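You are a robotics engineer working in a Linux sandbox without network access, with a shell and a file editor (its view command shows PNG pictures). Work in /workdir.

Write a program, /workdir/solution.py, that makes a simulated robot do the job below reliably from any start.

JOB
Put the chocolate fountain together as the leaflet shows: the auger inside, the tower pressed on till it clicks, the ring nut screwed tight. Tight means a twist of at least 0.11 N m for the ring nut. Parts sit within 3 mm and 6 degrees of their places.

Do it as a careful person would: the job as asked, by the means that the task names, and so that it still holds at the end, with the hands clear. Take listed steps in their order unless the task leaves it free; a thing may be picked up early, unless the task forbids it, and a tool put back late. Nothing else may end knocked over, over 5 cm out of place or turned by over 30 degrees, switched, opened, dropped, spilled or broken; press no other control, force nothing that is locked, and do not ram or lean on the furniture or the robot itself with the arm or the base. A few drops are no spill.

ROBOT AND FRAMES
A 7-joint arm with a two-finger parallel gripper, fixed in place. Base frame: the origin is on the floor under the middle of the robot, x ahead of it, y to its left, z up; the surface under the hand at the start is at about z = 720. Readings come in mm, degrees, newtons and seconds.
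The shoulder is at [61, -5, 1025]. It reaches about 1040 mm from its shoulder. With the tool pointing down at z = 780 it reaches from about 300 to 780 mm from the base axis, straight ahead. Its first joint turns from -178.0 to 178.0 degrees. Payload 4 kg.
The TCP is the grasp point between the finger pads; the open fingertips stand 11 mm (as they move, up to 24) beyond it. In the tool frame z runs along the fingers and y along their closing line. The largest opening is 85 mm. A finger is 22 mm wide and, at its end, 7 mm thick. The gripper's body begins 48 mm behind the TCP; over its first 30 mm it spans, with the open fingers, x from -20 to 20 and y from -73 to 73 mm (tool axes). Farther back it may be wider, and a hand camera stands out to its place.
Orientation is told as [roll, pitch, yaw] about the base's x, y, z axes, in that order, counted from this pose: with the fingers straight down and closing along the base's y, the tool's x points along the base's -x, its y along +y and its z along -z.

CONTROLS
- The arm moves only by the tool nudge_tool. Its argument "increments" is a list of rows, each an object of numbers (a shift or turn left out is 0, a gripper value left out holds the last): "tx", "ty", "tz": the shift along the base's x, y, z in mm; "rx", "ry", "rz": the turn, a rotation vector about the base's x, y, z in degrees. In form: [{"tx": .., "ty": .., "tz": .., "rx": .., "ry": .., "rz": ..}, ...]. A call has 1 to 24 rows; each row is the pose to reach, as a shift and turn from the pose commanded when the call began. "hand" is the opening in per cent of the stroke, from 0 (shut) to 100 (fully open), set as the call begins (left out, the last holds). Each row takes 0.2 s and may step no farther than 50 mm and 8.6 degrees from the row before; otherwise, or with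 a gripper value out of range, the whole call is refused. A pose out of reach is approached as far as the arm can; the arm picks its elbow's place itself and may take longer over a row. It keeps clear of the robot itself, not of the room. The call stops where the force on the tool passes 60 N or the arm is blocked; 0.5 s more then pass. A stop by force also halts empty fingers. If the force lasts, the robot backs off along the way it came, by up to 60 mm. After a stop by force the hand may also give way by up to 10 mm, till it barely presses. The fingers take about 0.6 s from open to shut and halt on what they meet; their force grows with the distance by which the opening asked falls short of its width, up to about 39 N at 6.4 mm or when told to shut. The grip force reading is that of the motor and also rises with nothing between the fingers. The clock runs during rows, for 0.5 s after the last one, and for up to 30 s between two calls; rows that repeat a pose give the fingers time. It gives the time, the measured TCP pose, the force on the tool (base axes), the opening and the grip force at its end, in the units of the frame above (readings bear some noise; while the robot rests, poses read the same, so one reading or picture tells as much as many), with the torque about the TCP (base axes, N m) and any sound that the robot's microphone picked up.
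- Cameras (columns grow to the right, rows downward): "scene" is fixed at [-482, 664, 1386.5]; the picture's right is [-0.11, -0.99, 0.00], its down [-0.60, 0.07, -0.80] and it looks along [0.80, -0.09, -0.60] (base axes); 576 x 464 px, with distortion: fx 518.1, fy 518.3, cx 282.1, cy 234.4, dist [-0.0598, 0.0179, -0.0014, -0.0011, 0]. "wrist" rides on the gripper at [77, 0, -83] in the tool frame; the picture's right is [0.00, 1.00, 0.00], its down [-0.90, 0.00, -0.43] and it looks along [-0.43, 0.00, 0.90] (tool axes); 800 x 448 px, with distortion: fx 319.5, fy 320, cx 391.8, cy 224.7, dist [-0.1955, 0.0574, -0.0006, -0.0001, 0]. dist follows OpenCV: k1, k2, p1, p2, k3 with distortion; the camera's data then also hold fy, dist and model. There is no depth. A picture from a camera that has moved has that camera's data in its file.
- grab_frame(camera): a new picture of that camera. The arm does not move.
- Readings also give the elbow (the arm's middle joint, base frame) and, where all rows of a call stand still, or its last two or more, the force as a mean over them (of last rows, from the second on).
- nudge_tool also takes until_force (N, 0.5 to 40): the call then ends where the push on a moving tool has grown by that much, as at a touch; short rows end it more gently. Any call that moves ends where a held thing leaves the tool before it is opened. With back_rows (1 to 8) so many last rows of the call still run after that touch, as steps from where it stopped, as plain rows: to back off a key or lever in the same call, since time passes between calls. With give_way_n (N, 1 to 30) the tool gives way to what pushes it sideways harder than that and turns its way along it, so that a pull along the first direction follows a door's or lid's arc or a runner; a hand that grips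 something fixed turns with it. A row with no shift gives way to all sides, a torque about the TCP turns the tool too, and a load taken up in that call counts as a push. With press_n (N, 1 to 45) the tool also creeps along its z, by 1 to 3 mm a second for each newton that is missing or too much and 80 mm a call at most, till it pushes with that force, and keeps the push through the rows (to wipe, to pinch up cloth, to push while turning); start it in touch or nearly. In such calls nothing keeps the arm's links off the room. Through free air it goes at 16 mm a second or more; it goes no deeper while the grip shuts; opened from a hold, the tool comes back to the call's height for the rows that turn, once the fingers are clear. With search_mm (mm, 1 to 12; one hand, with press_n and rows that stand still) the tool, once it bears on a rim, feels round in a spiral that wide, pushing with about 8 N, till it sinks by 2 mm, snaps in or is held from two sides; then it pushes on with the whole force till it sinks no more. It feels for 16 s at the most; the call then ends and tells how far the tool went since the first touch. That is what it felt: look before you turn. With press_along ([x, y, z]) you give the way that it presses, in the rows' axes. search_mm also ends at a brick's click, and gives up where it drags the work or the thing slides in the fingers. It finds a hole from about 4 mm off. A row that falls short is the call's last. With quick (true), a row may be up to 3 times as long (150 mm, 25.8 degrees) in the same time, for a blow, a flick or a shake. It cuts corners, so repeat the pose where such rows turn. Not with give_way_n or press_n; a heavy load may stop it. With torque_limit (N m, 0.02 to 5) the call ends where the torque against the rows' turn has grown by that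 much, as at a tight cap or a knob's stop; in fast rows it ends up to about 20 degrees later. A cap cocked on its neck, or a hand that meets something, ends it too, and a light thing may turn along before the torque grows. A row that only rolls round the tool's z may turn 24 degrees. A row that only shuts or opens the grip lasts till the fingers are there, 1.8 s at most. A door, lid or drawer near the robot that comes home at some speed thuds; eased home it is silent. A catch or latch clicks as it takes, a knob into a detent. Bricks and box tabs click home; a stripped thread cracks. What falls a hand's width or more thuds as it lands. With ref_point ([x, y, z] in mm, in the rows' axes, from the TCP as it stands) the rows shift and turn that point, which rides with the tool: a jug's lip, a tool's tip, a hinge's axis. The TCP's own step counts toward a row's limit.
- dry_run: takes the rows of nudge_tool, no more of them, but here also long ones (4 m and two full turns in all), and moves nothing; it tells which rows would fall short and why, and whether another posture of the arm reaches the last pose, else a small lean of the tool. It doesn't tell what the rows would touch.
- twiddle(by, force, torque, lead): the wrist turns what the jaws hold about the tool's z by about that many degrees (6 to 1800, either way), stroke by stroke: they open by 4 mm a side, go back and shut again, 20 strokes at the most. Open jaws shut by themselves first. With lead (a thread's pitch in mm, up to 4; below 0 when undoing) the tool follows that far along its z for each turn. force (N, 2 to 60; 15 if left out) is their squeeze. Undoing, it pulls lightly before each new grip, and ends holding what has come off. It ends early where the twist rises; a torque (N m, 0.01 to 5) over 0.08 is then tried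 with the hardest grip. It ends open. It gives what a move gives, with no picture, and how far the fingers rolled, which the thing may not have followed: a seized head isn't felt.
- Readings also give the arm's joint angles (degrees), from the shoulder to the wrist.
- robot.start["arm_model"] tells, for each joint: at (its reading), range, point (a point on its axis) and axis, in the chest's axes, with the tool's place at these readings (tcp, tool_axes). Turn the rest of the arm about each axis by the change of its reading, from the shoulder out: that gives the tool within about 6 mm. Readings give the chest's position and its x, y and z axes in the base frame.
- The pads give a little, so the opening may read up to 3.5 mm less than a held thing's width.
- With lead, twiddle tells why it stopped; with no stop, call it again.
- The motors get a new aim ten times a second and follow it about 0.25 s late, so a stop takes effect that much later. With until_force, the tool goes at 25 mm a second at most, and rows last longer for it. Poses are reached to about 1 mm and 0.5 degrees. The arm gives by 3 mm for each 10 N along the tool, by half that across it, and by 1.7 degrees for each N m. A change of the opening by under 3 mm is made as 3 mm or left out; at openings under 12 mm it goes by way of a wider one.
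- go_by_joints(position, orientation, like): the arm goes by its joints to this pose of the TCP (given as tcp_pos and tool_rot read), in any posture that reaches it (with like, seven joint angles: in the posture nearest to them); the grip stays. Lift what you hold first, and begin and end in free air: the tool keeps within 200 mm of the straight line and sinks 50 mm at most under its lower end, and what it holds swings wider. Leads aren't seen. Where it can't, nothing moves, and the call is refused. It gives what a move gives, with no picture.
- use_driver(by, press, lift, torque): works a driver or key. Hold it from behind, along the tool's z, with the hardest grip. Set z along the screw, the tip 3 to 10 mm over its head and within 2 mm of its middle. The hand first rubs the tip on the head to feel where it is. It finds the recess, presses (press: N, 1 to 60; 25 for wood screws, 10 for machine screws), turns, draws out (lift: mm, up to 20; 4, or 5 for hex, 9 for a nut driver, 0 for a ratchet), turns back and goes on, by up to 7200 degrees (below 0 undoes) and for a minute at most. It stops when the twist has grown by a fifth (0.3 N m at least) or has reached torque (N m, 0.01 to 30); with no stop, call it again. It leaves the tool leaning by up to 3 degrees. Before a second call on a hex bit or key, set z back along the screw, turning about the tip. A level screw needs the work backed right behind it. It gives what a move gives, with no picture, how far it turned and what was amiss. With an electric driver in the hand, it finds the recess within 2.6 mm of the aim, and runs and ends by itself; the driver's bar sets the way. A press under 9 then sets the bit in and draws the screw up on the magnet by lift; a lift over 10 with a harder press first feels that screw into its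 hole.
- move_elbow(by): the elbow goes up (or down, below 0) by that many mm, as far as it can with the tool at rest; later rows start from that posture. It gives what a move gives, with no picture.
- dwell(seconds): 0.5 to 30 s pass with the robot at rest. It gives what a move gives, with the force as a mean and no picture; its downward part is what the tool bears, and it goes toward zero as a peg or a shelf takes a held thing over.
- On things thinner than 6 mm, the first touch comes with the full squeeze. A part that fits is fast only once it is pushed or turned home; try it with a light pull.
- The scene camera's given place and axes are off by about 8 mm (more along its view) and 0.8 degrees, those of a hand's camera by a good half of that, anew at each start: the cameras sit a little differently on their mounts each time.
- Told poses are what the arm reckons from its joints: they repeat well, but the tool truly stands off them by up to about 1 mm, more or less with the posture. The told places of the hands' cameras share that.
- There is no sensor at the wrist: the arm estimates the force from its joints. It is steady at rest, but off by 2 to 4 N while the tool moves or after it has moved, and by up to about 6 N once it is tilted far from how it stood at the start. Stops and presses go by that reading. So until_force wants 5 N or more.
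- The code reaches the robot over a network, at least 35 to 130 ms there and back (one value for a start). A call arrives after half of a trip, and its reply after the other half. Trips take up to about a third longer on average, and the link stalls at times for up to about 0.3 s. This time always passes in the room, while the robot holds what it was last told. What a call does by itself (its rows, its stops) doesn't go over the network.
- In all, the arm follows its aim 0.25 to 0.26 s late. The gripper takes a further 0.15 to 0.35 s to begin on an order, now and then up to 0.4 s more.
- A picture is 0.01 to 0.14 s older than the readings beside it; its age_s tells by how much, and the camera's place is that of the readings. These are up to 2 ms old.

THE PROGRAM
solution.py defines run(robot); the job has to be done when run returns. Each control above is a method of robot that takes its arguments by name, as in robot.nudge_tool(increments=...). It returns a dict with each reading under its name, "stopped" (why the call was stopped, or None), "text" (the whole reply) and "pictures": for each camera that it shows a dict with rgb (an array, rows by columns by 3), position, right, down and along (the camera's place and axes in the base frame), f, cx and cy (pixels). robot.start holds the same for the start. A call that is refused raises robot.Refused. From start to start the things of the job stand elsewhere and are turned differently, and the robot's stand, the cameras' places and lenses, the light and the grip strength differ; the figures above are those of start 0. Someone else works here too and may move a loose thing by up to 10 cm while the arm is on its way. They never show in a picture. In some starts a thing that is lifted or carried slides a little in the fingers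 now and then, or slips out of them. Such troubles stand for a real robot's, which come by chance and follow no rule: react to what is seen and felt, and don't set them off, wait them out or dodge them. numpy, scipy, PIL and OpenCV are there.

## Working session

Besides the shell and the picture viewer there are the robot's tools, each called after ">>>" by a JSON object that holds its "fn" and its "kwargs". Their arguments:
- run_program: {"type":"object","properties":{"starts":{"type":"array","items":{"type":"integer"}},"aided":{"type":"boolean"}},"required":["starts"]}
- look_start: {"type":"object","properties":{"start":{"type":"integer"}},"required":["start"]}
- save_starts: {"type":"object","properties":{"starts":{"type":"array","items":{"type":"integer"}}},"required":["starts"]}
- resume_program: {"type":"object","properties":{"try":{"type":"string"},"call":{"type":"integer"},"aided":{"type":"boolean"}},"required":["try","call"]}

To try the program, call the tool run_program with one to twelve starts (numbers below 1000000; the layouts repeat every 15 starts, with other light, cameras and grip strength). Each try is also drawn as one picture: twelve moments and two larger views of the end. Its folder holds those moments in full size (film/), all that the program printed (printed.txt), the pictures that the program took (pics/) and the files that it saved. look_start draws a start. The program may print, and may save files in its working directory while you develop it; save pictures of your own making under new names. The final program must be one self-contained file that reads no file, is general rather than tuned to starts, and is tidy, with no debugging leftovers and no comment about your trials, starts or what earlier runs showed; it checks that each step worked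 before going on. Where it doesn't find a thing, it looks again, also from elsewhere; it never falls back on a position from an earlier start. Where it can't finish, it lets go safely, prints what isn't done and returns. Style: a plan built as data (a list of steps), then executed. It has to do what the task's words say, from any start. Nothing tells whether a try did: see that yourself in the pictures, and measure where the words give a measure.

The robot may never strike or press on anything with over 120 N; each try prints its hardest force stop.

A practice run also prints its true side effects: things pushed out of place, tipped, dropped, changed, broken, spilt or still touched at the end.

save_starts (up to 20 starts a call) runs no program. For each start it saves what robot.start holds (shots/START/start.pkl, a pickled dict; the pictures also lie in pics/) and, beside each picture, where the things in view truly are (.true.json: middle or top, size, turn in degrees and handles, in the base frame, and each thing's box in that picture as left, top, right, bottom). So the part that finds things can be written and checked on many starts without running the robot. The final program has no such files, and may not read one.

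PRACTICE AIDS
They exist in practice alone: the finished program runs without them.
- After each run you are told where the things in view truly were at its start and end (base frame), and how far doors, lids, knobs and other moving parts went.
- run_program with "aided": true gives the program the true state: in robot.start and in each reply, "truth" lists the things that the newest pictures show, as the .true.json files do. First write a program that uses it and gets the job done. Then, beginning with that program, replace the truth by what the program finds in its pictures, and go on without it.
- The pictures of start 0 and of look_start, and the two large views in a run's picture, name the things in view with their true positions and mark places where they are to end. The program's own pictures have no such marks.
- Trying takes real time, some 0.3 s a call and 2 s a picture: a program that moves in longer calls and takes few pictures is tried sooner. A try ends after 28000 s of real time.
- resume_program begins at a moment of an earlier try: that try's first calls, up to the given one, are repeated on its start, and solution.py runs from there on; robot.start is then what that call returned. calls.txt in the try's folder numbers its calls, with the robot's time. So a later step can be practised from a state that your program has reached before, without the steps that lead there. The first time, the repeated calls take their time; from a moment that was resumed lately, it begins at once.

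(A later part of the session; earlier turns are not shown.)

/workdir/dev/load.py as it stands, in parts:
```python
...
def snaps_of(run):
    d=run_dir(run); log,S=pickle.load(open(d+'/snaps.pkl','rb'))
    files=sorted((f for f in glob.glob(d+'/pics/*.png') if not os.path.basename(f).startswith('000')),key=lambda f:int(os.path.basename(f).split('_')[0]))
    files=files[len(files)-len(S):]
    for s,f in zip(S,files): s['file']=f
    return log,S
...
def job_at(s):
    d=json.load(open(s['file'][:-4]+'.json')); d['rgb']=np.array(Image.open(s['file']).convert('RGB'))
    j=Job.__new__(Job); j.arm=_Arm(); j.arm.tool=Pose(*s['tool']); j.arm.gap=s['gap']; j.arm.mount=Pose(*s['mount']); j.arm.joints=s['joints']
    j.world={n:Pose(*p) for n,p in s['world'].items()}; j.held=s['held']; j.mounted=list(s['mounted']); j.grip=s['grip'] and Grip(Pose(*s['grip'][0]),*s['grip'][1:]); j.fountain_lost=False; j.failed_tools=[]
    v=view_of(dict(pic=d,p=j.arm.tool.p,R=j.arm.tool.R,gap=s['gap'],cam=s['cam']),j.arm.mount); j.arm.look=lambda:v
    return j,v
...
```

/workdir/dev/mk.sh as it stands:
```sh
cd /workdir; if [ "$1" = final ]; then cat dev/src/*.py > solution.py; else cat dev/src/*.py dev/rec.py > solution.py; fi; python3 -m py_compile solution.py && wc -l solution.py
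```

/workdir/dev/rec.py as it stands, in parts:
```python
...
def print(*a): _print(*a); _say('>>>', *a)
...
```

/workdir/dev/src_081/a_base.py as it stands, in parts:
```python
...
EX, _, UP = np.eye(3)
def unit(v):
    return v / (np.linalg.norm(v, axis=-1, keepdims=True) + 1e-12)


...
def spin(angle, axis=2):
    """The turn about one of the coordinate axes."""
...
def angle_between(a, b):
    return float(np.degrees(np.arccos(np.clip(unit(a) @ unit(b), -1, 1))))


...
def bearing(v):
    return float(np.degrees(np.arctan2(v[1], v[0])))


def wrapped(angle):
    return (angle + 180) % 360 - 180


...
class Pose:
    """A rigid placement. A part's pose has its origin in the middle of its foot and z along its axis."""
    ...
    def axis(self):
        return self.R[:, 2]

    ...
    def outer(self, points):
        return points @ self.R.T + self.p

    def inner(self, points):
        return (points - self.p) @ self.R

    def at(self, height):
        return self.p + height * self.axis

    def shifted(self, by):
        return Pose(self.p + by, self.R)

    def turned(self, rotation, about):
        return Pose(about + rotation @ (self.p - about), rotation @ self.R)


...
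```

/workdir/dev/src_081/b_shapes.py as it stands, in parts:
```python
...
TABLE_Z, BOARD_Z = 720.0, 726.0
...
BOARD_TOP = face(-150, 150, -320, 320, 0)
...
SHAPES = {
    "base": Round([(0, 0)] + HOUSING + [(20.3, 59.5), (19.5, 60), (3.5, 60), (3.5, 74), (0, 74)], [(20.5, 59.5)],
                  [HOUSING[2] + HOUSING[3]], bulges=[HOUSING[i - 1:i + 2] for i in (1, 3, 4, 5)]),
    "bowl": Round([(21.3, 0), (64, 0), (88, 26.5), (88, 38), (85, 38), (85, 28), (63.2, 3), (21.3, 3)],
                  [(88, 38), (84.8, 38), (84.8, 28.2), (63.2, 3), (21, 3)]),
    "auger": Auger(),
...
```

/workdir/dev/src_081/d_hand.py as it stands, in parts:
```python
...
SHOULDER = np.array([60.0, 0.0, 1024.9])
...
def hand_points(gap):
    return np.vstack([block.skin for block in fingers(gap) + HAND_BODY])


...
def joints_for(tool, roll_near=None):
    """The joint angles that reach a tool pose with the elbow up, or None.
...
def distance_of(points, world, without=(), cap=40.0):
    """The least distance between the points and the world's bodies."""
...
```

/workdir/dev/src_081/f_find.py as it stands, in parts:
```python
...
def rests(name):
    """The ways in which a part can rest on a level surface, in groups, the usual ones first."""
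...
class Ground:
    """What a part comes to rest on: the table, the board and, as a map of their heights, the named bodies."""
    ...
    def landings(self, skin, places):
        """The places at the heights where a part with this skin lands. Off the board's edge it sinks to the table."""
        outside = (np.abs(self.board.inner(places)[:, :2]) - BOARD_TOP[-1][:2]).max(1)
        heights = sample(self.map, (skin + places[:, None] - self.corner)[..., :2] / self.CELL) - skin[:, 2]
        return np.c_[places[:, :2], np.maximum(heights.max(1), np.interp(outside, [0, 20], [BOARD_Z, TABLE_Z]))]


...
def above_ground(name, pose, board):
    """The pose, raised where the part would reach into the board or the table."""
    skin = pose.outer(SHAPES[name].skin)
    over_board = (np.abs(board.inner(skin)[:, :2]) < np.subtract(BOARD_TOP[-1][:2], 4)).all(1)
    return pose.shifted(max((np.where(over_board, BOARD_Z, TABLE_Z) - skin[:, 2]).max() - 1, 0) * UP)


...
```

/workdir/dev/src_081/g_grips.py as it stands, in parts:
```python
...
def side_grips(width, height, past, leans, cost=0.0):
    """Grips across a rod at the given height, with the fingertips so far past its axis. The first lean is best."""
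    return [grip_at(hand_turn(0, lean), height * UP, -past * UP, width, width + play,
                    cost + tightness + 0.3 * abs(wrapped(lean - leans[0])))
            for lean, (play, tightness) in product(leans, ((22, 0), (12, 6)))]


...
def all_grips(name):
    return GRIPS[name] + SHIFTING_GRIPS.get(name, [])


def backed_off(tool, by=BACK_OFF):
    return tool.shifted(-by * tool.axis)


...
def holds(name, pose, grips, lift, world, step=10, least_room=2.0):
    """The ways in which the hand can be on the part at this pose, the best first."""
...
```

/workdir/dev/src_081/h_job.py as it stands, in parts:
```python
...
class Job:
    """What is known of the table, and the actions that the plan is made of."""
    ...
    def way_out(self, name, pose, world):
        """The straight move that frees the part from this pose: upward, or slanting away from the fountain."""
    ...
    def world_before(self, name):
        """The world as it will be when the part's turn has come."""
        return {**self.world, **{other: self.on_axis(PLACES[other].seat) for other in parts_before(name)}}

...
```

>>> {"fn": "run_program", "kwargs": {"starts": [4005,4006,4007,4008,4009,4010,4011,4012,4013,4014,4015,4016]}}

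```text
start 4005: the program ran to its end; ended at 817 s after 464 calls; force stops 0; side effects: none; picture: runs/081_start4005/film.png
truly, at the start (base frame, mm): crown middle [2.0, 691.0, 731.0], turned 21.0 degrees; fountain bowl middle [177.0, 778.0, 745.0], turned -45.0 degrees; auger middle [460.0, 559.0, 787.0], turned -45.0 degrees; large tier middle [421.0, 392.0, 739.0], turned -45.0 degrees; medium tier middle [145.0, 626.0, 739.0], turned -45.0 degrees; small tier middle [265.0, 455.0, 739.0], turned 13.0 degrees; fountain tower middle [544.0, 439.0, 748.0], turned 160.0 degrees; ring nut middle [331.0, 328.0, 734.0], turned -134.0 degrees; fountain base middle [322.0, 633.0, 763.0], turned -45.0 degrees; chocolate fountain kit board middle [290.0, 601.0, 730.0], turned -45.0 degrees
truly, at the end (base frame, mm): crown middle [322.0, 635.0, 912.0], turned -5.0 degrees; fountain bowl middle [322.0, 634.0, 797.0], turned -79.0 degrees; auger middle [322.0, 634.0, 847.0], turned -30.0 degrees; large tier middle [322.0, 634.0, 833.0], turned -50.0 degrees; medium tier middle [322.0, 634.0, 859.0], turned -60.0 degrees; small tier middle [322.0, 635.0, 885.0], turned 77.0 degrees; fountain tower middle [322.0, 634.0, 854.0], turned -87.0 degrees; ring nut middle [322.0, 634.0, 921.0], turned 105.0 degrees; fountain base middle [322.0, 634.0, 763.0], turned -45.0 degrees; chocolate fountain kit board middle [290.0, 601.0, 730.0], turned -45.0 degrees; chocolate fountain leaflet middle [437.0, 834.0, 853.0], turned -44.0 degrees
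press the tower on over the auger: the tower has left the fingers
The fountain is put together.

start 4006: the program ran to its end; ended at 851 s after 492 calls; force stops 0; side effects: none; picture: runs/081_start4006/film.png
truly, at the start (base frame, mm): crown middle [440.0, 479.0, 731.0], turned 151.0 degrees; fountain bowl middle [625.0, 425.0, 745.0], turned -90.0 degrees; auger middle [670.0, 70.0, 787.0], turned -90.0 degrees; large tier middle [468.0, -52.0, 739.0], turned -83.0 degrees; medium tier middle [495.0, 340.0, 739.0], turned -90.0 degrees; small tier middle [451.0, 143.0, 739.0], turned -25.0 degrees; fountain tower middle [677.0, -75.0, 748.0], turned 3.0 degrees; ring nut middle [738.0, 179.0, 735.0], turned -97.0 degrees
truly, at the end (base frame, mm): crown middle [626.0, 220.0, 912.0], turned 120.0 degrees; fountain bowl middle [625.0, 220.0, 797.0], turned -124.0 degrees; auger middle [625.0, 220.0, 847.0], turned -80.0 degrees; large tier middle [625.0, 220.0, 834.0], turned -25.0 degrees; medium tier middle [625.0, 219.0, 860.0], turned -132.0 degrees; small tier middle [626.0, 220.0, 886.0], turned 13.0 degrees; fountain tower middle [625.0, 220.0, 854.0], turned -165.0 degrees; ring nut middle [625.0, 220.0, 921.0], turned 63.0 degrees; fountain base middle [625.0, 220.0, 763.0], turned -90.0 degrees; chocolate fountain kit board middle [580.0, 220.0, 730.0], turned -90.0 degrees
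The fountain is put together.

start 4007: the program ran to its end; ended at 855 s after 476 calls; force stops 0; side effects: none; picture: runs/081_start4007/film.png
truly, at the start (base frame, mm): crown middle [426.0, 480.0, 725.0], turned 155.0 degrees; fountain bowl middle [575.0, 325.0, 745.0], turned -90.0 degrees; auger middle [620.0, -30.0, 787.0], turned -91.0 degrees; large tier middle [429.0, -167.0, 739.0], turned 44.0 degrees; medium tier middle [445.0, 240.0, 739.0], turned -90.0 degrees; small tier middle [426.0, 47.0, 739.0], turned -173.0 degrees; fountain tower middle [590.0, -77.0, 748.0], turned 95.0 degrees; ring nut middle [688.0, -244.0, 731.0], turned -43.0 degrees; fountain base middle [575.0, 120.0, 763.0], turned -90.0 degrees; chocolate fountain kit board middle [530.0, 120.0, 730.0], turned -90.0 degrees; chocolate fountain leaflet middle [844.0, 44.0, 853.0], turned -91.0 degrees
truly, at the end (base frame, mm): crown middle [575.0, 121.0, 912.0], turned 30.0 degrees; fountain bowl middle [575.0, 120.0, 797.0], turned -129.0 degrees; auger middle [575.0, 120.0, 847.0], turned -82.0 degrees; large tier middle [575.0, 121.0, 833.0], turned 21.0 degrees; medium tier middle [575.0, 120.0, 859.0], turned 153.0 degrees; small tier middle [575.0, 121.0, 885.0], turned 132.0 degrees; fountain tower middle [575.0, 121.0, 854.0], turned 108.0 degrees; ring nut middle [575.0, 121.0, 921.0], turned -150.0 degrees; fountain base middle [575.0, 120.0, 763.0], turned -90.0 degrees; chocolate fountain kit board middle [530.0, 120.0, 730.0], turned -90.0 degrees
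The fountain is put together.

start 4008: the program ran to its end; ended at 845 s after 482 calls; force stops 0; side effects: none; picture: runs/081_start4008/film.png
truly, at the start (base frame, mm): crown middle [-5.0, 730.0, 731.0], turned -94.0 degrees; fountain bowl middle [142.0, 813.0, 745.0], turned -45.0 degrees; auger middle [424.0, 594.0, 787.0], turned -45.0 degrees; large tier middle [445.0, 405.0, 739.0], turned -161.0 degrees; medium tier middle [110.0, 661.0, 739.0], turned -45.0 degrees; small tier middle [269.0, 452.0, 739.0], turned 110.0 degrees; fountain tower middle [507.0, 563.0, 748.0], turned -55.0 degrees; ring nut middle [385.0, 529.0, 737.0], turned 75.0 degrees
truly, at the end (base frame, mm): crown middle [287.0, 669.0, 912.0], turned -109.0 degrees; fountain bowl middle [286.0, 669.0, 797.0], turned -83.0 degrees; auger middle [286.0, 669.0, 847.0], turned -30.0 degrees; large tier middle [287.0, 669.0, 833.0], turned -36.0 degrees; medium tier middle [288.0, 669.0, 859.0], turned -60.0 degrees; small tier middle [287.0, 670.0, 885.0], turned -115.0 degrees; fountain tower middle [287.0, 669.0, 854.0], turned -90.0 degrees; ring nut middle [287.0, 669.0, 921.0], turned 33.0 degrees; fountain base middle [286.0, 669.0, 763.0], turned -45.0 degrees; chocolate fountain kit board middle [255.0, 637.0, 730.0], turned -45.0 degrees
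The fountain is put together.

start 4009: the program ran to its end; ended at 849 s after 493 calls; force stops 0; side effects: none; picture: runs/081_start4009/film.png
truly, at the start (base frame, mm): crown middle [496.0, 509.0, 729.0], turned 110.0 degrees; fountain bowl middle [675.0, 375.0, 745.0], turned -90.0 degrees; auger middle [720.0, 20.0, 787.0], turned -89.0 degrees; large tier middle [526.0, -158.0, 738.0], turned -73.0 degrees; medium tier middle [545.0, 290.0, 739.0], turned -90.0 degrees; small tier middle [497.0, 129.0, 739.0], turned -67.0 degrees; fountain tower middle [768.0, 10.0, 747.0], turned 112.0 degrees; ring nut middle [735.0, -126.0, 737.0], turned 90.0 degrees
truly, at the end (base frame, mm): crown middle [676.0, 171.0, 912.0], turned 21.0 degrees; fountain bowl middle [676.0, 171.0, 797.0], turned -122.0 degrees; auger middle [675.0, 171.0, 847.0], turned -68.0 degrees; large tier middle [676.0, 171.0, 834.0], turned -26.0 degrees; medium tier middle [676.0, 171.0, 860.0], turned -136.0 degrees; small tier middle [676.0, 171.0, 886.0], turned -109.0 degrees; fountain tower middle [675.0, 171.0, 854.0], turned -107.0 degrees; ring nut middle [675.0, 171.0, 921.0], turned 80.0 degrees; fountain base middle [675.0, 171.0, 763.0], turned -90.0 degrees; chocolate fountain kit board middle [630.0, 170.0, 730.0], turned -90.0 degrees
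put the crown on: the crown has left the fingers
The fountain is put together.

start 4010: the program ran to its end; ended at 815 s after 469 calls; force stops 0; side effects: none; picture: runs/081_start4010/film.png
truly, at the start (base frame, mm): crown middle [436.0, 473.0, 731.0], turned -171.0 degrees; fountain bowl middle [621.0, 379.0, 745.0], turned -13.0 degrees; auger middle [620.0, 20.0, 787.0], turned -90.0 degrees; large tier middle [408.0, -83.0, 739.0], turned -85.0 degrees; medium tier middle [445.0, 290.0, 739.0], turned -90.0 degrees; small tier middle [436.0, 97.0, 739.0], turned -21.0 degrees; fountain tower middle [556.0, -118.0, 748.0], turned 9.0 degrees; ring nut middle [590.0, -30.0, 737.0], turned 169.0 degrees; fountain base middle [575.0, 170.0, 763.0], turned -90.0 degrees; chocolate fountain kit board middle [530.0, 170.0, 730.0], turned -90.0 degrees; chocolate fountain leaflet middle [871.0, 163.0, 853.0], turned -95.0 degrees
truly, at the end (base frame, mm): crown middle [575.0, 170.0, 912.0], turned 156.0 degrees; fountain bowl middle [576.0, 170.0, 797.0], turned -56.0 degrees; auger middle [575.0, 170.0, 847.0], turned -71.0 degrees; large tier middle [575.0, 171.0, 834.0], turned -88.0 degrees; medium tier middle [576.0, 170.0, 860.0], turned -92.0 degrees; small tier middle [576.0, 171.0, 886.0], turned 10.0 degrees; fountain tower middle [575.0, 171.0, 854.0], turned -70.0 degrees; ring nut middle [575.0, 171.0, 921.0], turned 139.0 degrees; fountain base middle [575.0, 170.0, 763.0], turned -90.0 degrees; chocolate fountain kit board middle [530.0, 170.0, 730.0], turned -90.0 degrees
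The fountain is put together.

start 4011: the program ran to its end; ended at 885 s after 529 calls; force stops 0; side effects: none; picture: runs/081_start4011/film.png
truly, at the start (base frame, mm): crown middle [17.0, 585.0, 731.0], turned 138.0 degrees; fountain bowl middle [177.0, 636.0, 745.0], turned -45.0 degrees; auger middle [460.0, 417.0, 787.0], turned -45.0 degrees; large tier middle [397.0, 282.0, 739.0], turned -175.0 degrees; medium tier middle [145.0, 484.0, 739.0], turned -45.0 degrees; small tier middle [212.0, 356.0, 739.0], turned -114.0 degrees; fountain tower middle [607.0, 214.0, 742.0], turned -142.0 degrees; ring nut middle [623.0, 331.0, 735.0], turned 146.0 degrees; fountain base middle [322.0, 491.0, 763.0], turned -45.0 degrees; chocolate fountain kit board middle [290.0, 460.0, 730.0], turned -45.0 degrees
truly, at the end (base frame, mm): crown middle [323.0, 491.0, 912.0], turned 40.0 degrees; fountain bowl middle [322.0, 492.0, 797.0], turned -75.0 degrees; auger middle [322.0, 492.0, 847.0], turned -32.0 degrees; large tier middle [323.0, 492.0, 833.0], turned 118.0 degrees; medium tier middle [323.0, 492.0, 859.0], turned -153.0 degrees; small tier middle [323.0, 491.0, 885.0], turned -161.0 degrees; fountain tower middle [323.0, 492.0, 854.0], turned 96.0 degrees; ring nut middle [323.0, 492.0, 921.0], turned 101.0 degrees; fountain base middle [322.0, 492.0, 763.0], turned -45.0 degrees; chocolate fountain kit board middle [290.0, 460.0, 730.0], turned -45.0 degrees
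The fountain is put together.

start 4012: the program ran to its end; ended at 281 s after 146 calls; force stops 0; side effects: none; picture: runs/081_start4012/film.png
truly, at the start (base frame, mm): crown middle [59.0, 618.0, 729.0], turned 78.0 degrees; fountain bowl middle [283.0, 672.0, 745.0], turned -45.0 degrees; auger middle [566.0, 453.0, 787.0], turned -45.0 degrees; large tier middle [554.0, 284.0, 739.0], turned -133.0 degrees; medium tier middle [251.0, 520.0, 739.0], turned -45.0 degrees; small tier middle [391.0, 353.0, 739.0], turned -35.0 degrees; fountain tower middle [656.0, 504.0, 742.0], turned 47.0 degrees; ring nut middle [313.0, 405.0, 737.0], turned -53.0 degrees; fountain base middle [428.0, 527.0, 763.0], turned -45.0 degrees; chocolate fountain kit board middle [396.0, 495.0, 730.0], turned -45.0 degrees
truly, at the end (base frame, mm): crown middle [59.0, 618.0, 729.0], turned 78.0 degrees; fountain bowl middle [428.0, 528.0, 797.0], turned -69.0 degrees; auger middle [428.0, 527.0, 847.0], turned -30.0 degrees; large tier middle [554.0, 284.0, 739.0], turned -133.0 degrees; medium tier middle [251.0, 520.0, 739.0], turned -45.0 degrees; small tier middle [391.0, 353.0, 739.0], turned -35.0 degrees; fountain tower middle [668.0, 534.0, 742.0], turned 36.0 degrees; ring nut middle [313.0, 405.0, 737.0], turned -53.0 degrees; fountain base middle [428.0, 527.0, 763.0], turned -45.0 degrees; chocolate fountain kit board middle [396.0, 495.0, 730.0], turned -45.0 degrees; chocolate fountain leaflet middle [652.0, 704.0, 853.0], turned -43.0 degrees
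press the tower on over the auger: the tower has left the fingers
press the tower on over the auger: the hand can't get at the tower
press the tower on over the auger: the hand can't get at the tower
press the tower on over the auger: the hand can't get at the tower
press the tower on over the auger: the hand can't get at the tower
press the tower on over the auger: the hand can't get at the tower
press the tower on over the auger: the hand can't get at the tower
Not done: press the tower on over the auger; make sure that the tower has clicked; slide the large tier down the tower; slide the medium tier down the tower; slide the small tier down the tower; put the crown on; make sure that the tower is still clicked; set the ring nut on its thread; run the ring nut down; screw the ring nut tight; check the fountain with the hand clear.

start 4013: the program ran to its end; ended at 920 s after 512 calls; force stops 0; side effects: none; picture: runs/081_start4013/film.png
truly, at the start (base frame, mm): crown middle [372.0, 481.0, 729.0], turned -162.0 degrees; fountain bowl middle [616.0, 360.0, 745.0], turned -174.0 degrees; auger middle [620.0, 20.0, 787.0], turned -90.0 degrees; large tier middle [463.0, -101.0, 739.0], turned -177.0 degrees; medium tier middle [445.0, 290.0, 739.0], turned -90.0 degrees; small tier middle [402.0, 127.0, 739.0], turned 48.0 degrees; fountain tower middle [596.0, -62.0, 747.0], turned -56.0 degrees; ring nut middle [691.0, 12.0, 735.0], turned 159.0 degrees; fountain base middle [575.0, 170.0, 763.0], turned -90.0 degrees
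truly, at the end (base frame, mm): crown middle [576.0, 170.0, 912.0], turned 107.0 degrees; fountain bowl middle [576.0, 170.0, 797.0], turned -165.0 degrees; auger middle [576.0, 170.0, 847.0], turned -70.0 degrees; large tier middle [576.0, 169.0, 833.0], turned -127.0 degrees; medium tier middle [576.0, 170.0, 859.0], turned -120.0 degrees; small tier middle [576.0, 170.0, 885.0], turned 78.0 degrees; fountain tower middle [576.0, 170.0, 854.0], turned 124.0 degrees; ring nut middle [576.0, 170.0, 921.0], turned 129.0 degrees; fountain base middle [575.0, 170.0, 763.0], turned -90.0 degrees; chocolate fountain kit board middle [530.0, 170.0, 730.0], turned -90.0 degrees
press the tower on over the auger: the tower has to be taken another way
The fountain is put together.

start 4014: the program ran to its end; ended at 759 s after 446 calls; force stops 0; side effects: none; picture: runs/081_start4014/film.png
truly, at the start (base frame, mm): crown middle [86.0, 605.0, 731.0], turned 155.0 degrees; fountain bowl middle [248.0, 636.0, 745.0], turned -45.0 degrees; auger middle [530.0, 417.0, 787.0], turned -45.0 degrees; large tier middle [475.0, 204.0, 739.0], turned 12.0 degrees; medium tier middle [216.0, 484.0, 739.0], turned -45.0 degrees; small tier middle [371.0, 322.0, 739.0], turned -45.0 degrees; fountain tower middle [630.0, 376.0, 748.0], turned -54.0 degrees; ring nut middle [239.0, 375.0, 737.0], turned -68.0 degrees
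truly, at the end (base frame, mm): crown middle [393.0, 492.0, 912.0], turned 120.0 degrees; fountain bowl middle [393.0, 492.0, 797.0], turned -79.0 degrees; auger middle [393.0, 491.0, 847.0], turned -30.0 degrees; large tier middle [393.0, 492.0, 834.0], turned 10.0 degrees; medium tier middle [393.0, 491.0, 860.0], turned -40.0 degrees; small tier middle [393.0, 492.0, 886.0], turned -70.0 degrees; fountain tower middle [393.0, 492.0, 854.0], turned 162.0 degrees; ring nut middle [393.0, 492.0, 921.0], turned -172.0 degrees; fountain base middle [393.0, 492.0, 763.0], turned -45.0 degrees; chocolate fountain kit board middle [361.0, 460.0, 730.0], turned -45.0 degrees
The fountain is put together.

start 4015: the program ran to its end; ended at 888 s after 518 calls; force stops 0; side effects: none; picture: runs/081_start4015/film.png
truly, at the start (base frame, mm): crown middle [453.0, 503.0, 731.0], turned -62.0 degrees; fountain bowl middle [625.0, 425.0, 745.0], turned -90.0 degrees; auger middle [670.0, 70.0, 787.0], turned -90.0 degrees; large tier middle [479.0, -91.0, 738.0], turned -137.0 degrees; medium tier middle [495.0, 340.0, 739.0], turned -90.0 degrees; small tier middle [444.0, 150.0, 739.0], turned 121.0 degrees; fountain tower middle [676.0, 16.0, 748.0], turned 8.0 degrees; ring nut middle [744.0, 197.0, 734.0], turned -96.0 degrees; chocolate fountain kit board middle [580.0, 220.0, 730.0], turned -90.0 degrees; fountain base middle [625.0, 220.0, 763.0], turned -90.0 degrees
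truly, at the end (base frame, mm): crown middle [624.0, 220.0, 912.0], turned -152.0 degrees; fountain bowl middle [625.0, 221.0, 797.0], turned -124.0 degrees; auger middle [625.0, 221.0, 847.0], turned -81.0 degrees; large tier middle [625.0, 221.0, 833.0], turned -146.0 degrees; medium tier middle [625.0, 221.0, 859.0], turned 170.0 degrees; small tier middle [625.0, 221.0, 885.0], turned 100.0 degrees; fountain tower middle [625.0, 221.0, 854.0], turned 137.0 degrees; ring nut middle [625.0, 221.0, 921.0], turned 170.0 degrees; fountain base middle [625.0, 220.0, 763.0], turned -90.0 degrees; chocolate fountain kit board middle [580.0, 220.0, 730.0], turned -90.0 degrees
set the ring nut on its thread: the ring nut has to be taken another way
set the ring nut on its thread: the ring nut has to be taken another way
The fountain is put together.

start 4016: the program ran to its end; ended at 766 s after 469 calls; force stops 0; side effects: none; picture: runs/081_start4016/film.png
truly, at the start (base frame, mm): crown middle [11.0, 728.0, 725.0], turned 15.0 degrees; fountain bowl middle [212.0, 672.0, 745.0], turned -45.0 degrees; auger middle [495.0, 452.0, 787.0], turned -45.0 degrees; large tier middle [444.0, 249.0, 739.0], turned 63.0 degrees; medium tier middle [180.0, 520.0, 739.0], turned -45.0 degrees; small tier middle [336.0, 357.0, 739.0], turned -45.0 degrees; fountain tower middle [546.0, 481.0, 748.0], turned 75.0 degrees; ring nut middle [492.0, 555.0, 735.0], turned 172.0 degrees; fountain base middle [357.0, 527.0, 763.0], turned -45.0 degrees; chocolate fountain kit board middle [325.0, 495.0, 730.0], turned -45.0 degrees
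truly, at the end (base frame, mm): crown middle [357.0, 527.0, 912.0], turned -10.0 degrees; fountain bowl middle [356.0, 526.0, 797.0], turned -71.0 degrees; auger middle [357.0, 527.0, 847.0], turned -30.0 degrees; large tier middle [357.0, 526.0, 834.0], turned 58.0 degrees; medium tier middle [357.0, 527.0, 860.0], turned -30.0 degrees; small tier middle [357.0, 527.0, 886.0], turned 1.0 degrees; fountain tower middle [357.0, 527.0, 854.0], turned 140.0 degrees; ring nut middle [357.0, 527.0, 921.0], turned 152.0 degrees; fountain base middle [357.0, 527.0, 763.0], turned -45.0 degrees; chocolate fountain kit board middle [325.0, 495.0, 730.0], turned -45.0 degrees
put the crown on: the crown is no longer where it was
The fountain is put together.
```

View /workdir/runs/081_start4012/film.png

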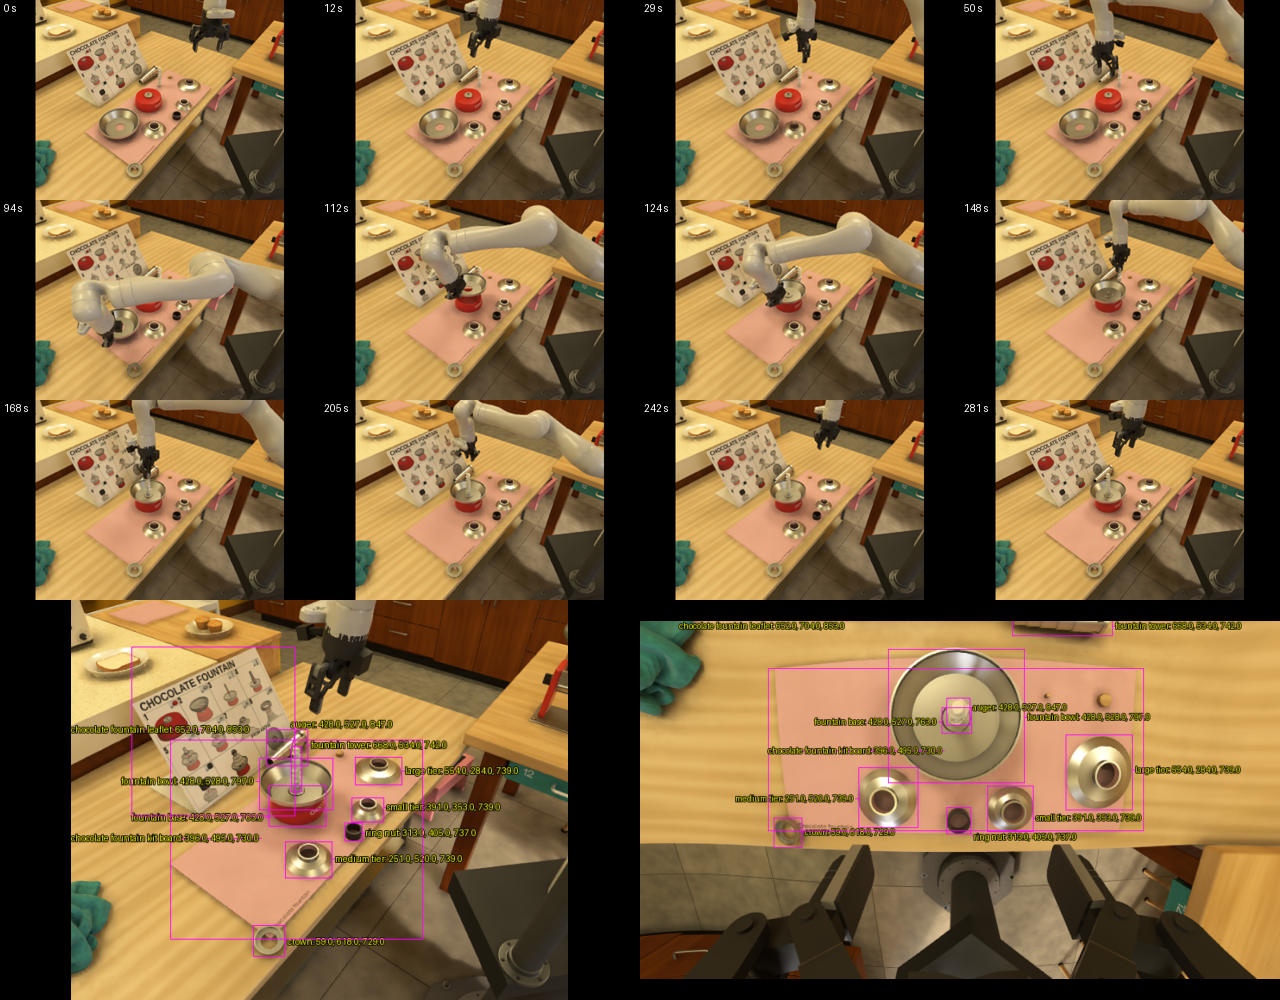

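```bash
cd /workdir && ls runs/081_start4012 runs/081_start4012/pics | head -90; sed -n 95,146p runs/081_start4012/calls.txt | cut -c1-200
```

```text
runs/081_start4012:
calls.txt
film
film.png
pics
printed.txt
solution.py

runs/081_start4012/pics:
000_scene.json
000_scene.png
000_wrist.json
000_wrist.png
001_scene.json
001_scene.png
008_wrist.json
008_wrist.png
011_wrist.json
011_wrist.png
015_wrist.json
015_wrist.png
018_wrist.json
018_wrist.png
024_wrist.json
024_wrist.png
029_wrist.json
029_wrist.png
034_wrist.json
034_wrist.png
038_wrist.json
038_wrist.png
043_wrist.json
043_wrist.png
050_wrist.json
050_wrist.png
055_wrist.json
055_wrist.png
066_wrist.json
066_wrist.png
077_wrist.json
077_wrist.png
081_wrist.json
081_wrist.png
086_wrist.json
086_wrist.png
095_wrist.json
095_wrist.png
100_wrist.json
100_wrist.png
109_wrist.json
109_wrist.png
115_wrist.json
115_wrist.png
118_wrist.json
118_wrist.png
124_wrist.json
124_wrist.png
131_wrist.json
131_wrist.png
137_wrist.json
137_wrist.png
140_wrist.json
140_wrist.png
144_wrist.json
144_wrist.png
147_wrist.json
147_wrist.png
152_wrist.json
152_wrist.png
156_wrist.json
156_wrist.png
161_wrist.json
161_wrist.png
165_wrist.json
165_wrist.png
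170_wrist.json
170_wrist.png
95 172.9 s dwell
96 172.9 s grab_frame
97 175.5 s go_by_joints
98 176.6 s dwell
99 176.6 s grab_frame
100 183.8 s go_by_joints
101 184.6 s go_by_joints
102 186.4 s nudge_tool
103 187.4 s dwell
104 187.5 s grab_frame
105 190.3 s nudge_tool
106 192.1 s nudge_tool
107 194.4 s nudge_tool
108 196.3 s nudge_tool
109 197.3 s dwell
110 197.4 s grab_frame
111 203.7 s go_by_joints
112 205.4 s nudge_tool
113 211.2 s go_by_joints
114 212.2 s dwell
115 212.3 s grab_frame
116 213.4 s go_by_joints
117 214.5 s dwell
118 214.5 s grab_frame
119 216.3 s go_by_joints
120 217.3 s dwell
121 217.4 s grab_frame
122 220.3 s go_by_joints
123 221.3 s dwell
124 221.4 s grab_frame
125 242.2 s nudge_tool
126 244.7 s go_by_joints
127 245.8 s dwell
128 245.8 s grab_frame
129 250.9 s nudge_tool
130 251.7 s go_by_joints
131 252.7 s dwell
132 252.8 s grab_frame
133 258.3 s nudge_tool
134 259.0 s go_by_joints
135 260.1 s dwell
136 260.1 s grab_frame
137 265.7 s nudge_tool
138 266.5 s go_by_joints
139 267.6 s dwell
140 267.6 s grab_frame
141 273.3 s nudge_tool
142 274.1 s go_by_joints
143 275.1 s dwell
144 275.1 s grab_frame
145 280.2 s nudge_tool
146 281.0 s go_by_joints
```

```bash
cd /workdir && sh dev/mk.sh
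```

```text
2072 solution.py
```

>>> {"fn": "run_program", "kwargs": {"starts": [4012]}}

```text
start 4012: the program ran to its end; ended at 838 s after 510 calls; force stops 0; side effects: none; picture: runs/082_start4012/film.png
truly, at the start (base frame, mm): crown middle [59.0, 618.0, 729.0], turned 78.0 degrees; fountain bowl middle [283.0, 672.0, 745.0], turned -45.0 degrees; auger middle [566.0, 453.0, 787.0], turned -45.0 degrees; large tier middle [554.0, 284.0, 739.0], turned -133.0 degrees; medium tier middle [251.0, 520.0, 739.0], turned -45.0 degrees; small tier middle [391.0, 353.0, 739.0], turned -35.0 degrees; fountain tower middle [656.0, 504.0, 742.0], turned 47.0 degrees; ring nut middle [313.0, 405.0, 737.0], turned -53.0 degrees; fountain base middle [428.0, 527.0, 763.0], turned -45.0 degrees; chocolate fountain kit board middle [396.0, 495.0, 730.0], turned -45.0 degrees
truly, at the end (base frame, mm): crown middle [428.0, 527.0, 912.0], turned -7.0 degrees; fountain bowl middle [427.0, 528.0, 797.0], turned -69.0 degrees; auger middle [427.0, 527.0, 847.0], turned -30.0 degrees; large tier middle [428.0, 527.0, 833.0], turned 170.0 degrees; medium tier middle [428.0, 527.0, 859.0], turned -28.0 degrees; small tier middle [429.0, 527.0, 885.0], turned 10.0 degrees; fountain tower middle [428.0, 527.0, 854.0], turned -49.0 degrees; ring nut middle [428.0, 527.0, 921.0], turned -104.0 degrees; fountain base middle [428.0, 527.0, 763.0], turned -45.0 degrees; chocolate fountain kit board middle [396.0, 495.0, 730.0], turned -45.0 degrees
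slide the medium tier down the tower: the medium tier has left the fingers
The fountain is put together.
```

```bash
cd /workdir && grep -n "TAKE tower" -A3 runs/082_start4012/log.txt | cut -c1-200; cat > dev/t_4012.py <<'EOF'
exec(open('/workdir/dev/load.py').read())
log,S=snaps_of('082_start4012')
s=[s for s in S if s['mounted']==['bowl','auger'] and s['held'] is None and 'tower' in s['world']][0]
j,v=job_at(s); w=j.world; t=w['tower']; m=t.outer(SHAPES['tower'].middle); print(m,t.axis,w['leaflet'].p,bearing(w['leaflet'].R[:,0]))
t2=t.turned(spin(-11),m).shifted(np.array([668,534,742])-[656,504,742]); w['tower']=t2
pickle.dump({n:(p.p,p.R) for n,p in w.items()},open('/workdir/dev/worlds/w4012.pkl','wb'))
print('to leaflet',distance_of(t2.outer(SHAPES['tower'].skin),{'leaflet':w['leaflet']},cap=200),'in leaflet frame',w['leaflet'].inner(t2.at(0)),w['leaflet'].inner(t2.at(146)),'radial',[np.hypot(*(t2.at(h)-SHOULDER)[:2]) for h in (0,73,146)])
from collections import Counter
name='tower'; lift=j.way_out(name,t2,w); print('lift',lift)
def why(grip,tool):
    path=[(tool,grip.width),(tool,grip.opening),(backed_off(tool,25),grip.opening),(backed_off(tool),grip.opening)]+[(tool.shifted(s*lift),grip.width) for s in (.3,.6,1)]
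    P=[joints_for(p) for p,_ in (path[0],path[3],path[-1])]
    for k,p in enumerate(P):
        if p is None: return f'reach{k}'
    tips=tool.outer(hand_points(round(grip.width)))
    if tips[:,2].min()<TABLE_Z+.7: return 'table'
    r=min((distance_of(p.outer(hand_points(round(g))),{n:q},cap=40),n) for p,g in path for n,q in w.items() if n not in(name,'board'))
    return f'{r[1]} {r[0]:.0f}'
for g in all_grips(name):
    c=[why(g,t2@Pose(R=spin(h))@g.tool) for h in range(0,360,10) if (t2@Pose(R=spin(h))@g.tool).axis[2]<-.1]
    print(round(g.tool.p[2]),round(angle_between(g.tool.axis,-UP)),g.opening,dict(Counter(c)))
EOF
python3 dev/t_4012.py
```

```text
20:[92 p20 170s] TAKE tower cost 14 lean 21 open 64.3 [47. 80.  0. 21. 20. 71. 82.]
21-[97 p21 181s]   close look 0.74 [ 0.1  0.3 -0.6] 0.2deg 
22-[104 p22 191s]   grip [ 0.3 -0.2  0.1] 0.2deg sup 0.68 at [280.5 -73.4  56.4] tilt 93.9 
23-[104 p22 191s]   gap 42.0
[654.59 504.63 743.35] [-0.71  0.7  -0.07] [591.   632.73 720.  ] 47.35209719862344
to leaflet -1.5687644921070039 in leaflet frame [ -37.06 -193.06   28.69] [ -4.83 -51.06  18.02] radial [np.float64(803.1704764958121), np.float64(808.5693906802877), np.float64(820.4189346370381)]
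lift [ 0.  0. 35.]
69 68 64.3 {'reach0': 11, 'table': 6}
69 68 54.3 {'reach0': 11, 'table': 6}
71 58 64.3 {'reach0': 11, 'table': 6}
71 58 54.3 {'reach0': 11, 'table': 6}
68 76 64.3 {'reach0': 10, 'table': 7}
68 76 54.3 {'reach0': 10, 'table': 7}
94 70 60.4 {'reach0': 11, 'table': 6}
94 70 50.4 {'reach0': 11, 'table': 6}
96 60 60.4 {'reach0': 11, 'table': 6}
96 60 50.4 {'reach0': 11, 'table': 6}
93 80 60.4 {'reach0': 10, 'table': 7}
93 80 50.4 {'reach0': 10, 'table': 7}
66 90 64.3 {'reach0': 10, 'table': 6, 'leaflet -2': 1}
66 90 54.3 {'reach0': 10, 'table': 6, 'leaflet -1': 1}
66 90 64.3 {'table': 6, 'leaflet -2': 1, 'reach0': 10}
66 90 54.3 {'table': 6, 'leaflet -1': 1, 'reach0': 10}
63 110 64.3 {'reach0': 10, 'table': 7}
63 110 54.3 {'reach0': 10, 'table': 7}
63 110 64.3 {'table': 7, 'reach0': 10}
63 110 54.3 {'table': 7, 'reach0': 10}
69 70 64.3 {'table': 7, 'reach0': 10}
69 70 54.3 {'table': 7, 'reach0': 10}
35 90 68.4 {'reach0': 10, 'table': 6, 'leaflet 4': 1}
35 90 58.4 {'reach0': 10, 'table': 6, 'leaflet 5': 1}
35 90 68.4 {'table': 6, 'leaflet 4': 1, 'reach0': 10}
35 90 58.4 {'table': 6, 'leaflet 5': 1, 'reach0': 10}
32 110 68.4 {'reach0': 10, 'table': 6, 'leaflet 6': 1}
32 110 58.4 {'reach0': 10, 'table': 6, 'leaflet 7': 1}
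32 110 68.4 {'table': 6, 'leaflet 6': 1, 'reach0': 10}
32 110 58.4 {'table': 6, 'leaflet 7': 1, 'reach0': 10}
```

View /workdir/runs/081_start4012/pics/140_wrist.png

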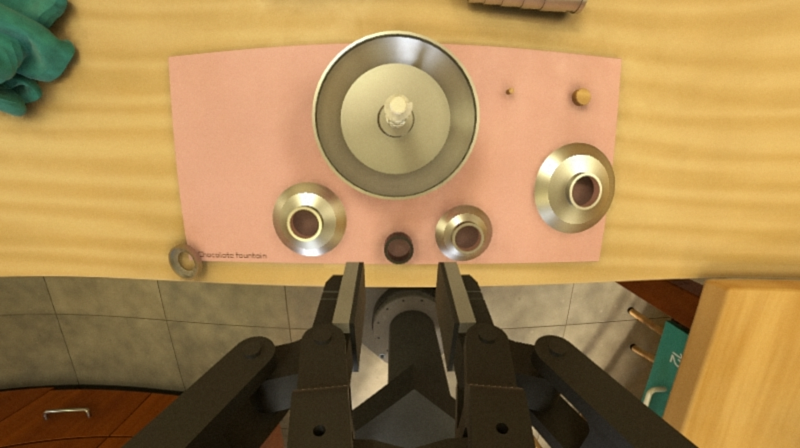

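```bash
cd /workdir && cat > dev/t_mc.py <<'EOF'
exec(open('/workdir/dev/load.py').read())
import multiprocessing as mp
ALL={k:{n:Pose(*p) for n,p in w.items()} for k,w in pickle.load(open('/workdir/dev/worlds/all.pkl','rb')).items()}
def jobof(w):
    j=Job.__new__(Job); j.world=w; j.mounted=[]; j.held=None; j.failed_tools=[]; return j
def cases(name,count,spread,seed=0):
    rng=np.random.default_rng(seed); out=[]
    while len(out)<count:
        k=int(rng.integers(15)); j=jobof(dict(ALL[k])); w=j.world_before(name); m=w[name].outer(SHAPES[name].middle)
        groups=rests(name); g=groups[0] if name!='auger' else groups[1]
        if name in('ring nut',) and rng.random()<.5: g=groups[1]
        if 'tier' in name or name in('crown',): g=groups[int(rng.random()<.25)]
        rest=g[rng.integers(len(g))]
        c=m if rng.random()<.6 else m+(w['base'].p-m)*rng.random()
        spot=np.r_[c[:2]+rng.normal(0,spread,2),0]
        p=rest.shifted(Ground(w).landings(rest.outer(SHAPES[name].skin[::3]),spot[None])[0]) if False else None
        outside=(np.abs(w['board'].inner(spot+BOARD_Z*UP)[:2])-BOARD_TOP[-1][:2]).max()
        p=above_ground(name,rest.shifted(spot+np.interp(outside,[0,20],[BOARD_Z,TABLE_Z])*UP),w['board'])
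        if w['board'].inner(spot)[0]<-170: continue
        if distance_of(p.outer(SHAPES[name].skin),w,[name,'board'])<0: continue
        out.append((k,{**w,name:p}))
    return out
def can(w,name,grips,step=10,room=2.0):
    j=jobof(w); return bool(holds(name,w[name],grips,j.way_out(name,w[name],w),w,step,room))
def describe(w,name):
    p=w[name]; m=p.outer(SHAPES[name].middle); near=min((distance_of(p.outer(SHAPES[name].skin),{n:q},cap=99),n) for n,q in w.items() if n not in(name,'board'))
    return f"r {np.hypot(*(m-SHOULDER)[:2]):.0f} dir {wrapped(bearing(p.axis)-bearing(m-SHOULDER)):.0f} tilt {p.tilt:.0f} near {near[1]} {near[0]:.0f} board {w['board'].inner(m)[:2].round()}"
if __name__=='__main__' and len(sys.argv)>1 and sys.argv[1]!='x':
    name=sys.argv[1]; C=cases(name,int(sys.argv[2]),45)
    def one(i): return can(C[i][1],name,all_grips(name))
    with mp.Pool(2) as p: r=p.map(one,range(len(C)))
    bad=[c for c,ok in zip(C,r) if not ok]; print(name,len(bad),'of',len(C))
    for k,w in bad: print(k,describe(w,name))
    pickle.dump([(k,{n:(p.p,p.R) for n,p in w.items()}) for k,w in bad],open(f'/tmp/bad_{name[:3]}.pkl','wb'))
EOF
time python3 dev/t_mc.py tower 300
```

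```text
tower 15 of 300
12 r 578 dir -26 tilt 94 near pin 8 board [  36. -115.]
14 r 605 dir 17 tilt 94 near ring nut 14 board [121. -83.]
9 r 628 dir -161 tilt 94 near base 22 board [  90. -103.]
7 r 719 dir -132 tilt 94 near pin 2 board [132. -85.]
3 r 821 dir 81 tilt 94 near leaflet 3 board [ 225. -189.]
8 r 580 dir 31 tilt 94 near base 7 board [104. -78.]
14 r 639 dir -132 tilt 94 near base 11 board [142. -30.]
13 r 707 dir -176 tilt 94 near leaflet 5 board [ 112. -218.]
1 r 597 dir -172 tilt 94 near base 2 board [ 64. -93.]
2 r 532 dir 33 tilt 94 near base 4 board [  61. -100.]
7 r 774 dir -100 tilt 94 near leaflet 25 board [185. -45.]
0 r 664 dir 6 tilt 94 near base 10 board [  56. -101.]
9 r 665 dir -109 tilt 94 near base 1 board [125. -61.]
7 r 690 dir -151 tilt 94 near pin 21 board [103. -95.]
2 r 558 dir -151 tilt 94 near pin 18 board [  87. -107.]
real	0m47.493s
user	1m31.883s
sys	0m0.085s
```

```bash
cd /workdir && cat > dev/t_mc2.py <<'EOF'
import sys; sys.argv=sys.argv[:1]
exec(open('/workdir/dev/t_mc.py').read())
bad=[(k,{n:Pose(*p) for n,p in w.items()}) for k,w in pickle.load(open('/tmp/bad_tow.pkl','rb'))]
w=({n:Pose(*p) for n,p in pickle.load(open('/workdir/dev/worlds/w4012.pkl','rb')).items()})
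for d in (0,2,4): bad.append((7,{**w,'tower':w['tower'].shifted(d*unit((w['tower'].p-SHOULDER)*[1,1,0]))}))
W={20:46.6,35:46.4,66:42.3,91:38.4,115:34.6,135:30.4}
sets={}
for h in (20,35,66,91,115,135):
    for past in (13,6):
        sets[f'{h}/{past}']=side_grips(W[h],h,past,(90,-90,110,-110,70,-70,130,-130,50,-50))
def one(i):
    k,w=bad[i]; out=[]
    for n,g in sets.items():
        j=jobof(w); H=holds('tower',w['tower'],g,j.way_out('tower',w['tower'],w),w,5)
        if H: out.append(f"{n}:{sorted({round(angle_between(h.grip.tool.axis,-UP)) for h in H})}")
    return f"{k} {describe(w,'tower')} -> "+' '.join(out)
with mp.Pool(2) as p: print(*p.map(one,range(len(bad))),sep='\n')
EOF
time python3 dev/t_mc2.py
```

```text
12 r 578 dir -26 tilt 94 near pin 8 board [  36. -115.] -> 20/6:[90, 110, 130] 91/6:[90] 115/6:[70, 90]
14 r 605 dir 17 tilt 94 near ring nut 14 board [121. -83.] -> 135/13:[90, 110] 135/6:[90, 110]
9 r 628 dir -161 tilt 94 near base 22 board [  90. -103.] -> 115/6:[50, 90] 135/6:[50, 70, 90]
7 r 719 dir -132 tilt 94 near pin 2 board [132. -85.] -> 91/6:[50, 70] 115/13:[50] 115/6:[50, 70] 135/13:[70, 90] 135/6:[50, 70, 90]
3 r 821 dir 81 tilt 94 near leaflet 3 board [ 225. -189.] -> 20/6:[70, 90, 110] 35/6:[70, 90, 110] 66/6:[90, 110] 91/6:[90] 115/6:[90]
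8 r 580 dir 31 tilt 94 near base 7 board [104. -78.] -> 20/6:[110, 130]
14 r 639 dir -132 tilt 94 near base 11 board [142. -30.] -> 135/6:[50]
13 r 707 dir -176 tilt 94 near leaflet 5 board [ 112. -218.] -> 20/13:[50, 70] 20/6:[50, 70] 35/6:[50, 70, 90] 66/6:[50, 70, 90] 91/6:[70, 90] 115/6:[50, 70, 90] 135/13:[70, 90] 135/6:[50, 70, 90]
1 r 597 dir -172 tilt 94 near base 2 board [ 64. -93.] -> 115/13:[50] 115/6:[50] 135/6:[50, 70, 90]
2 r 532 dir 33 tilt 94 near base 4 board [  61. -100.] -> 20/13:[90, 110, 130] 20/6:[90, 110, 130] 35/13:[130] 35/6:[90, 110, 130]
7 r 774 dir -100 tilt 94 near leaflet 25 board [185. -45.] -> 66/6:[50] 91/6:[50, 70] 115/13:[90] 115/6:[50, 70, 90] 135/6:[70, 90]
0 r 664 dir 6 tilt 94 near base 10 board [  56. -101.] -> 20/13:[130] 20/6:[90, 110, 130] 35/13:[130] 35/6:[110, 130]
9 r 665 dir -109 tilt 94 near base 1 board [125. -61.] -> 91/13:[50] 91/6:[50] 115/13:[50, 70] 115/6:[50, 70] 135/13:[70, 90] 135/6:[50, 70, 90]
7 r 690 dir -151 tilt 94 near pin 21 board [103. -95.] -> 115/6:[50] 135/6:[50, 70, 90]
2 r 558 dir -151 tilt 94 near pin 18 board [  87. -107.] -> 20/6:[90] 91/6:[50] 115/6:[50, 70, 90] 135/13:[70, 90] 135/6:[50, 70, 90, 110]
7 r 809 dir 83 tilt 94 near leaflet -2 board [ 220. -164.] -> 20/13:[70, 90, 110] 20/6:[50, 70, 90, 110, 130] 35/13:[90, 110] 35/6:[70, 90, 110, 130] 66/6:[70, 90, 110, 130] 91/6:[90, 110]
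7 r 811 dir 83 tilt 94 near leaflet -3 board [ 222. -165.] -> 20/13:[70, 90, 110] 20/6:[70, 90, 110, 130] 35/13:[90, 110] 35/6:[70, 90, 110, 130] 66/6:[70, 90, 110, 130] 91/6:[90, 110]
7 r 813 dir 83 tilt 94 near leaflet -5 board [ 224. -165.] -> 20/13:[70, 90, 110] 20/6:[70, 90, 110, 130] 35/13:[90, 110] 35/6:[70, 90, 110, 130] 66/6:[70, 90, 110, 130] 91/6:[90, 110]
real	0m26.022s
user	0m49.880s
sys	0m0.072s
```

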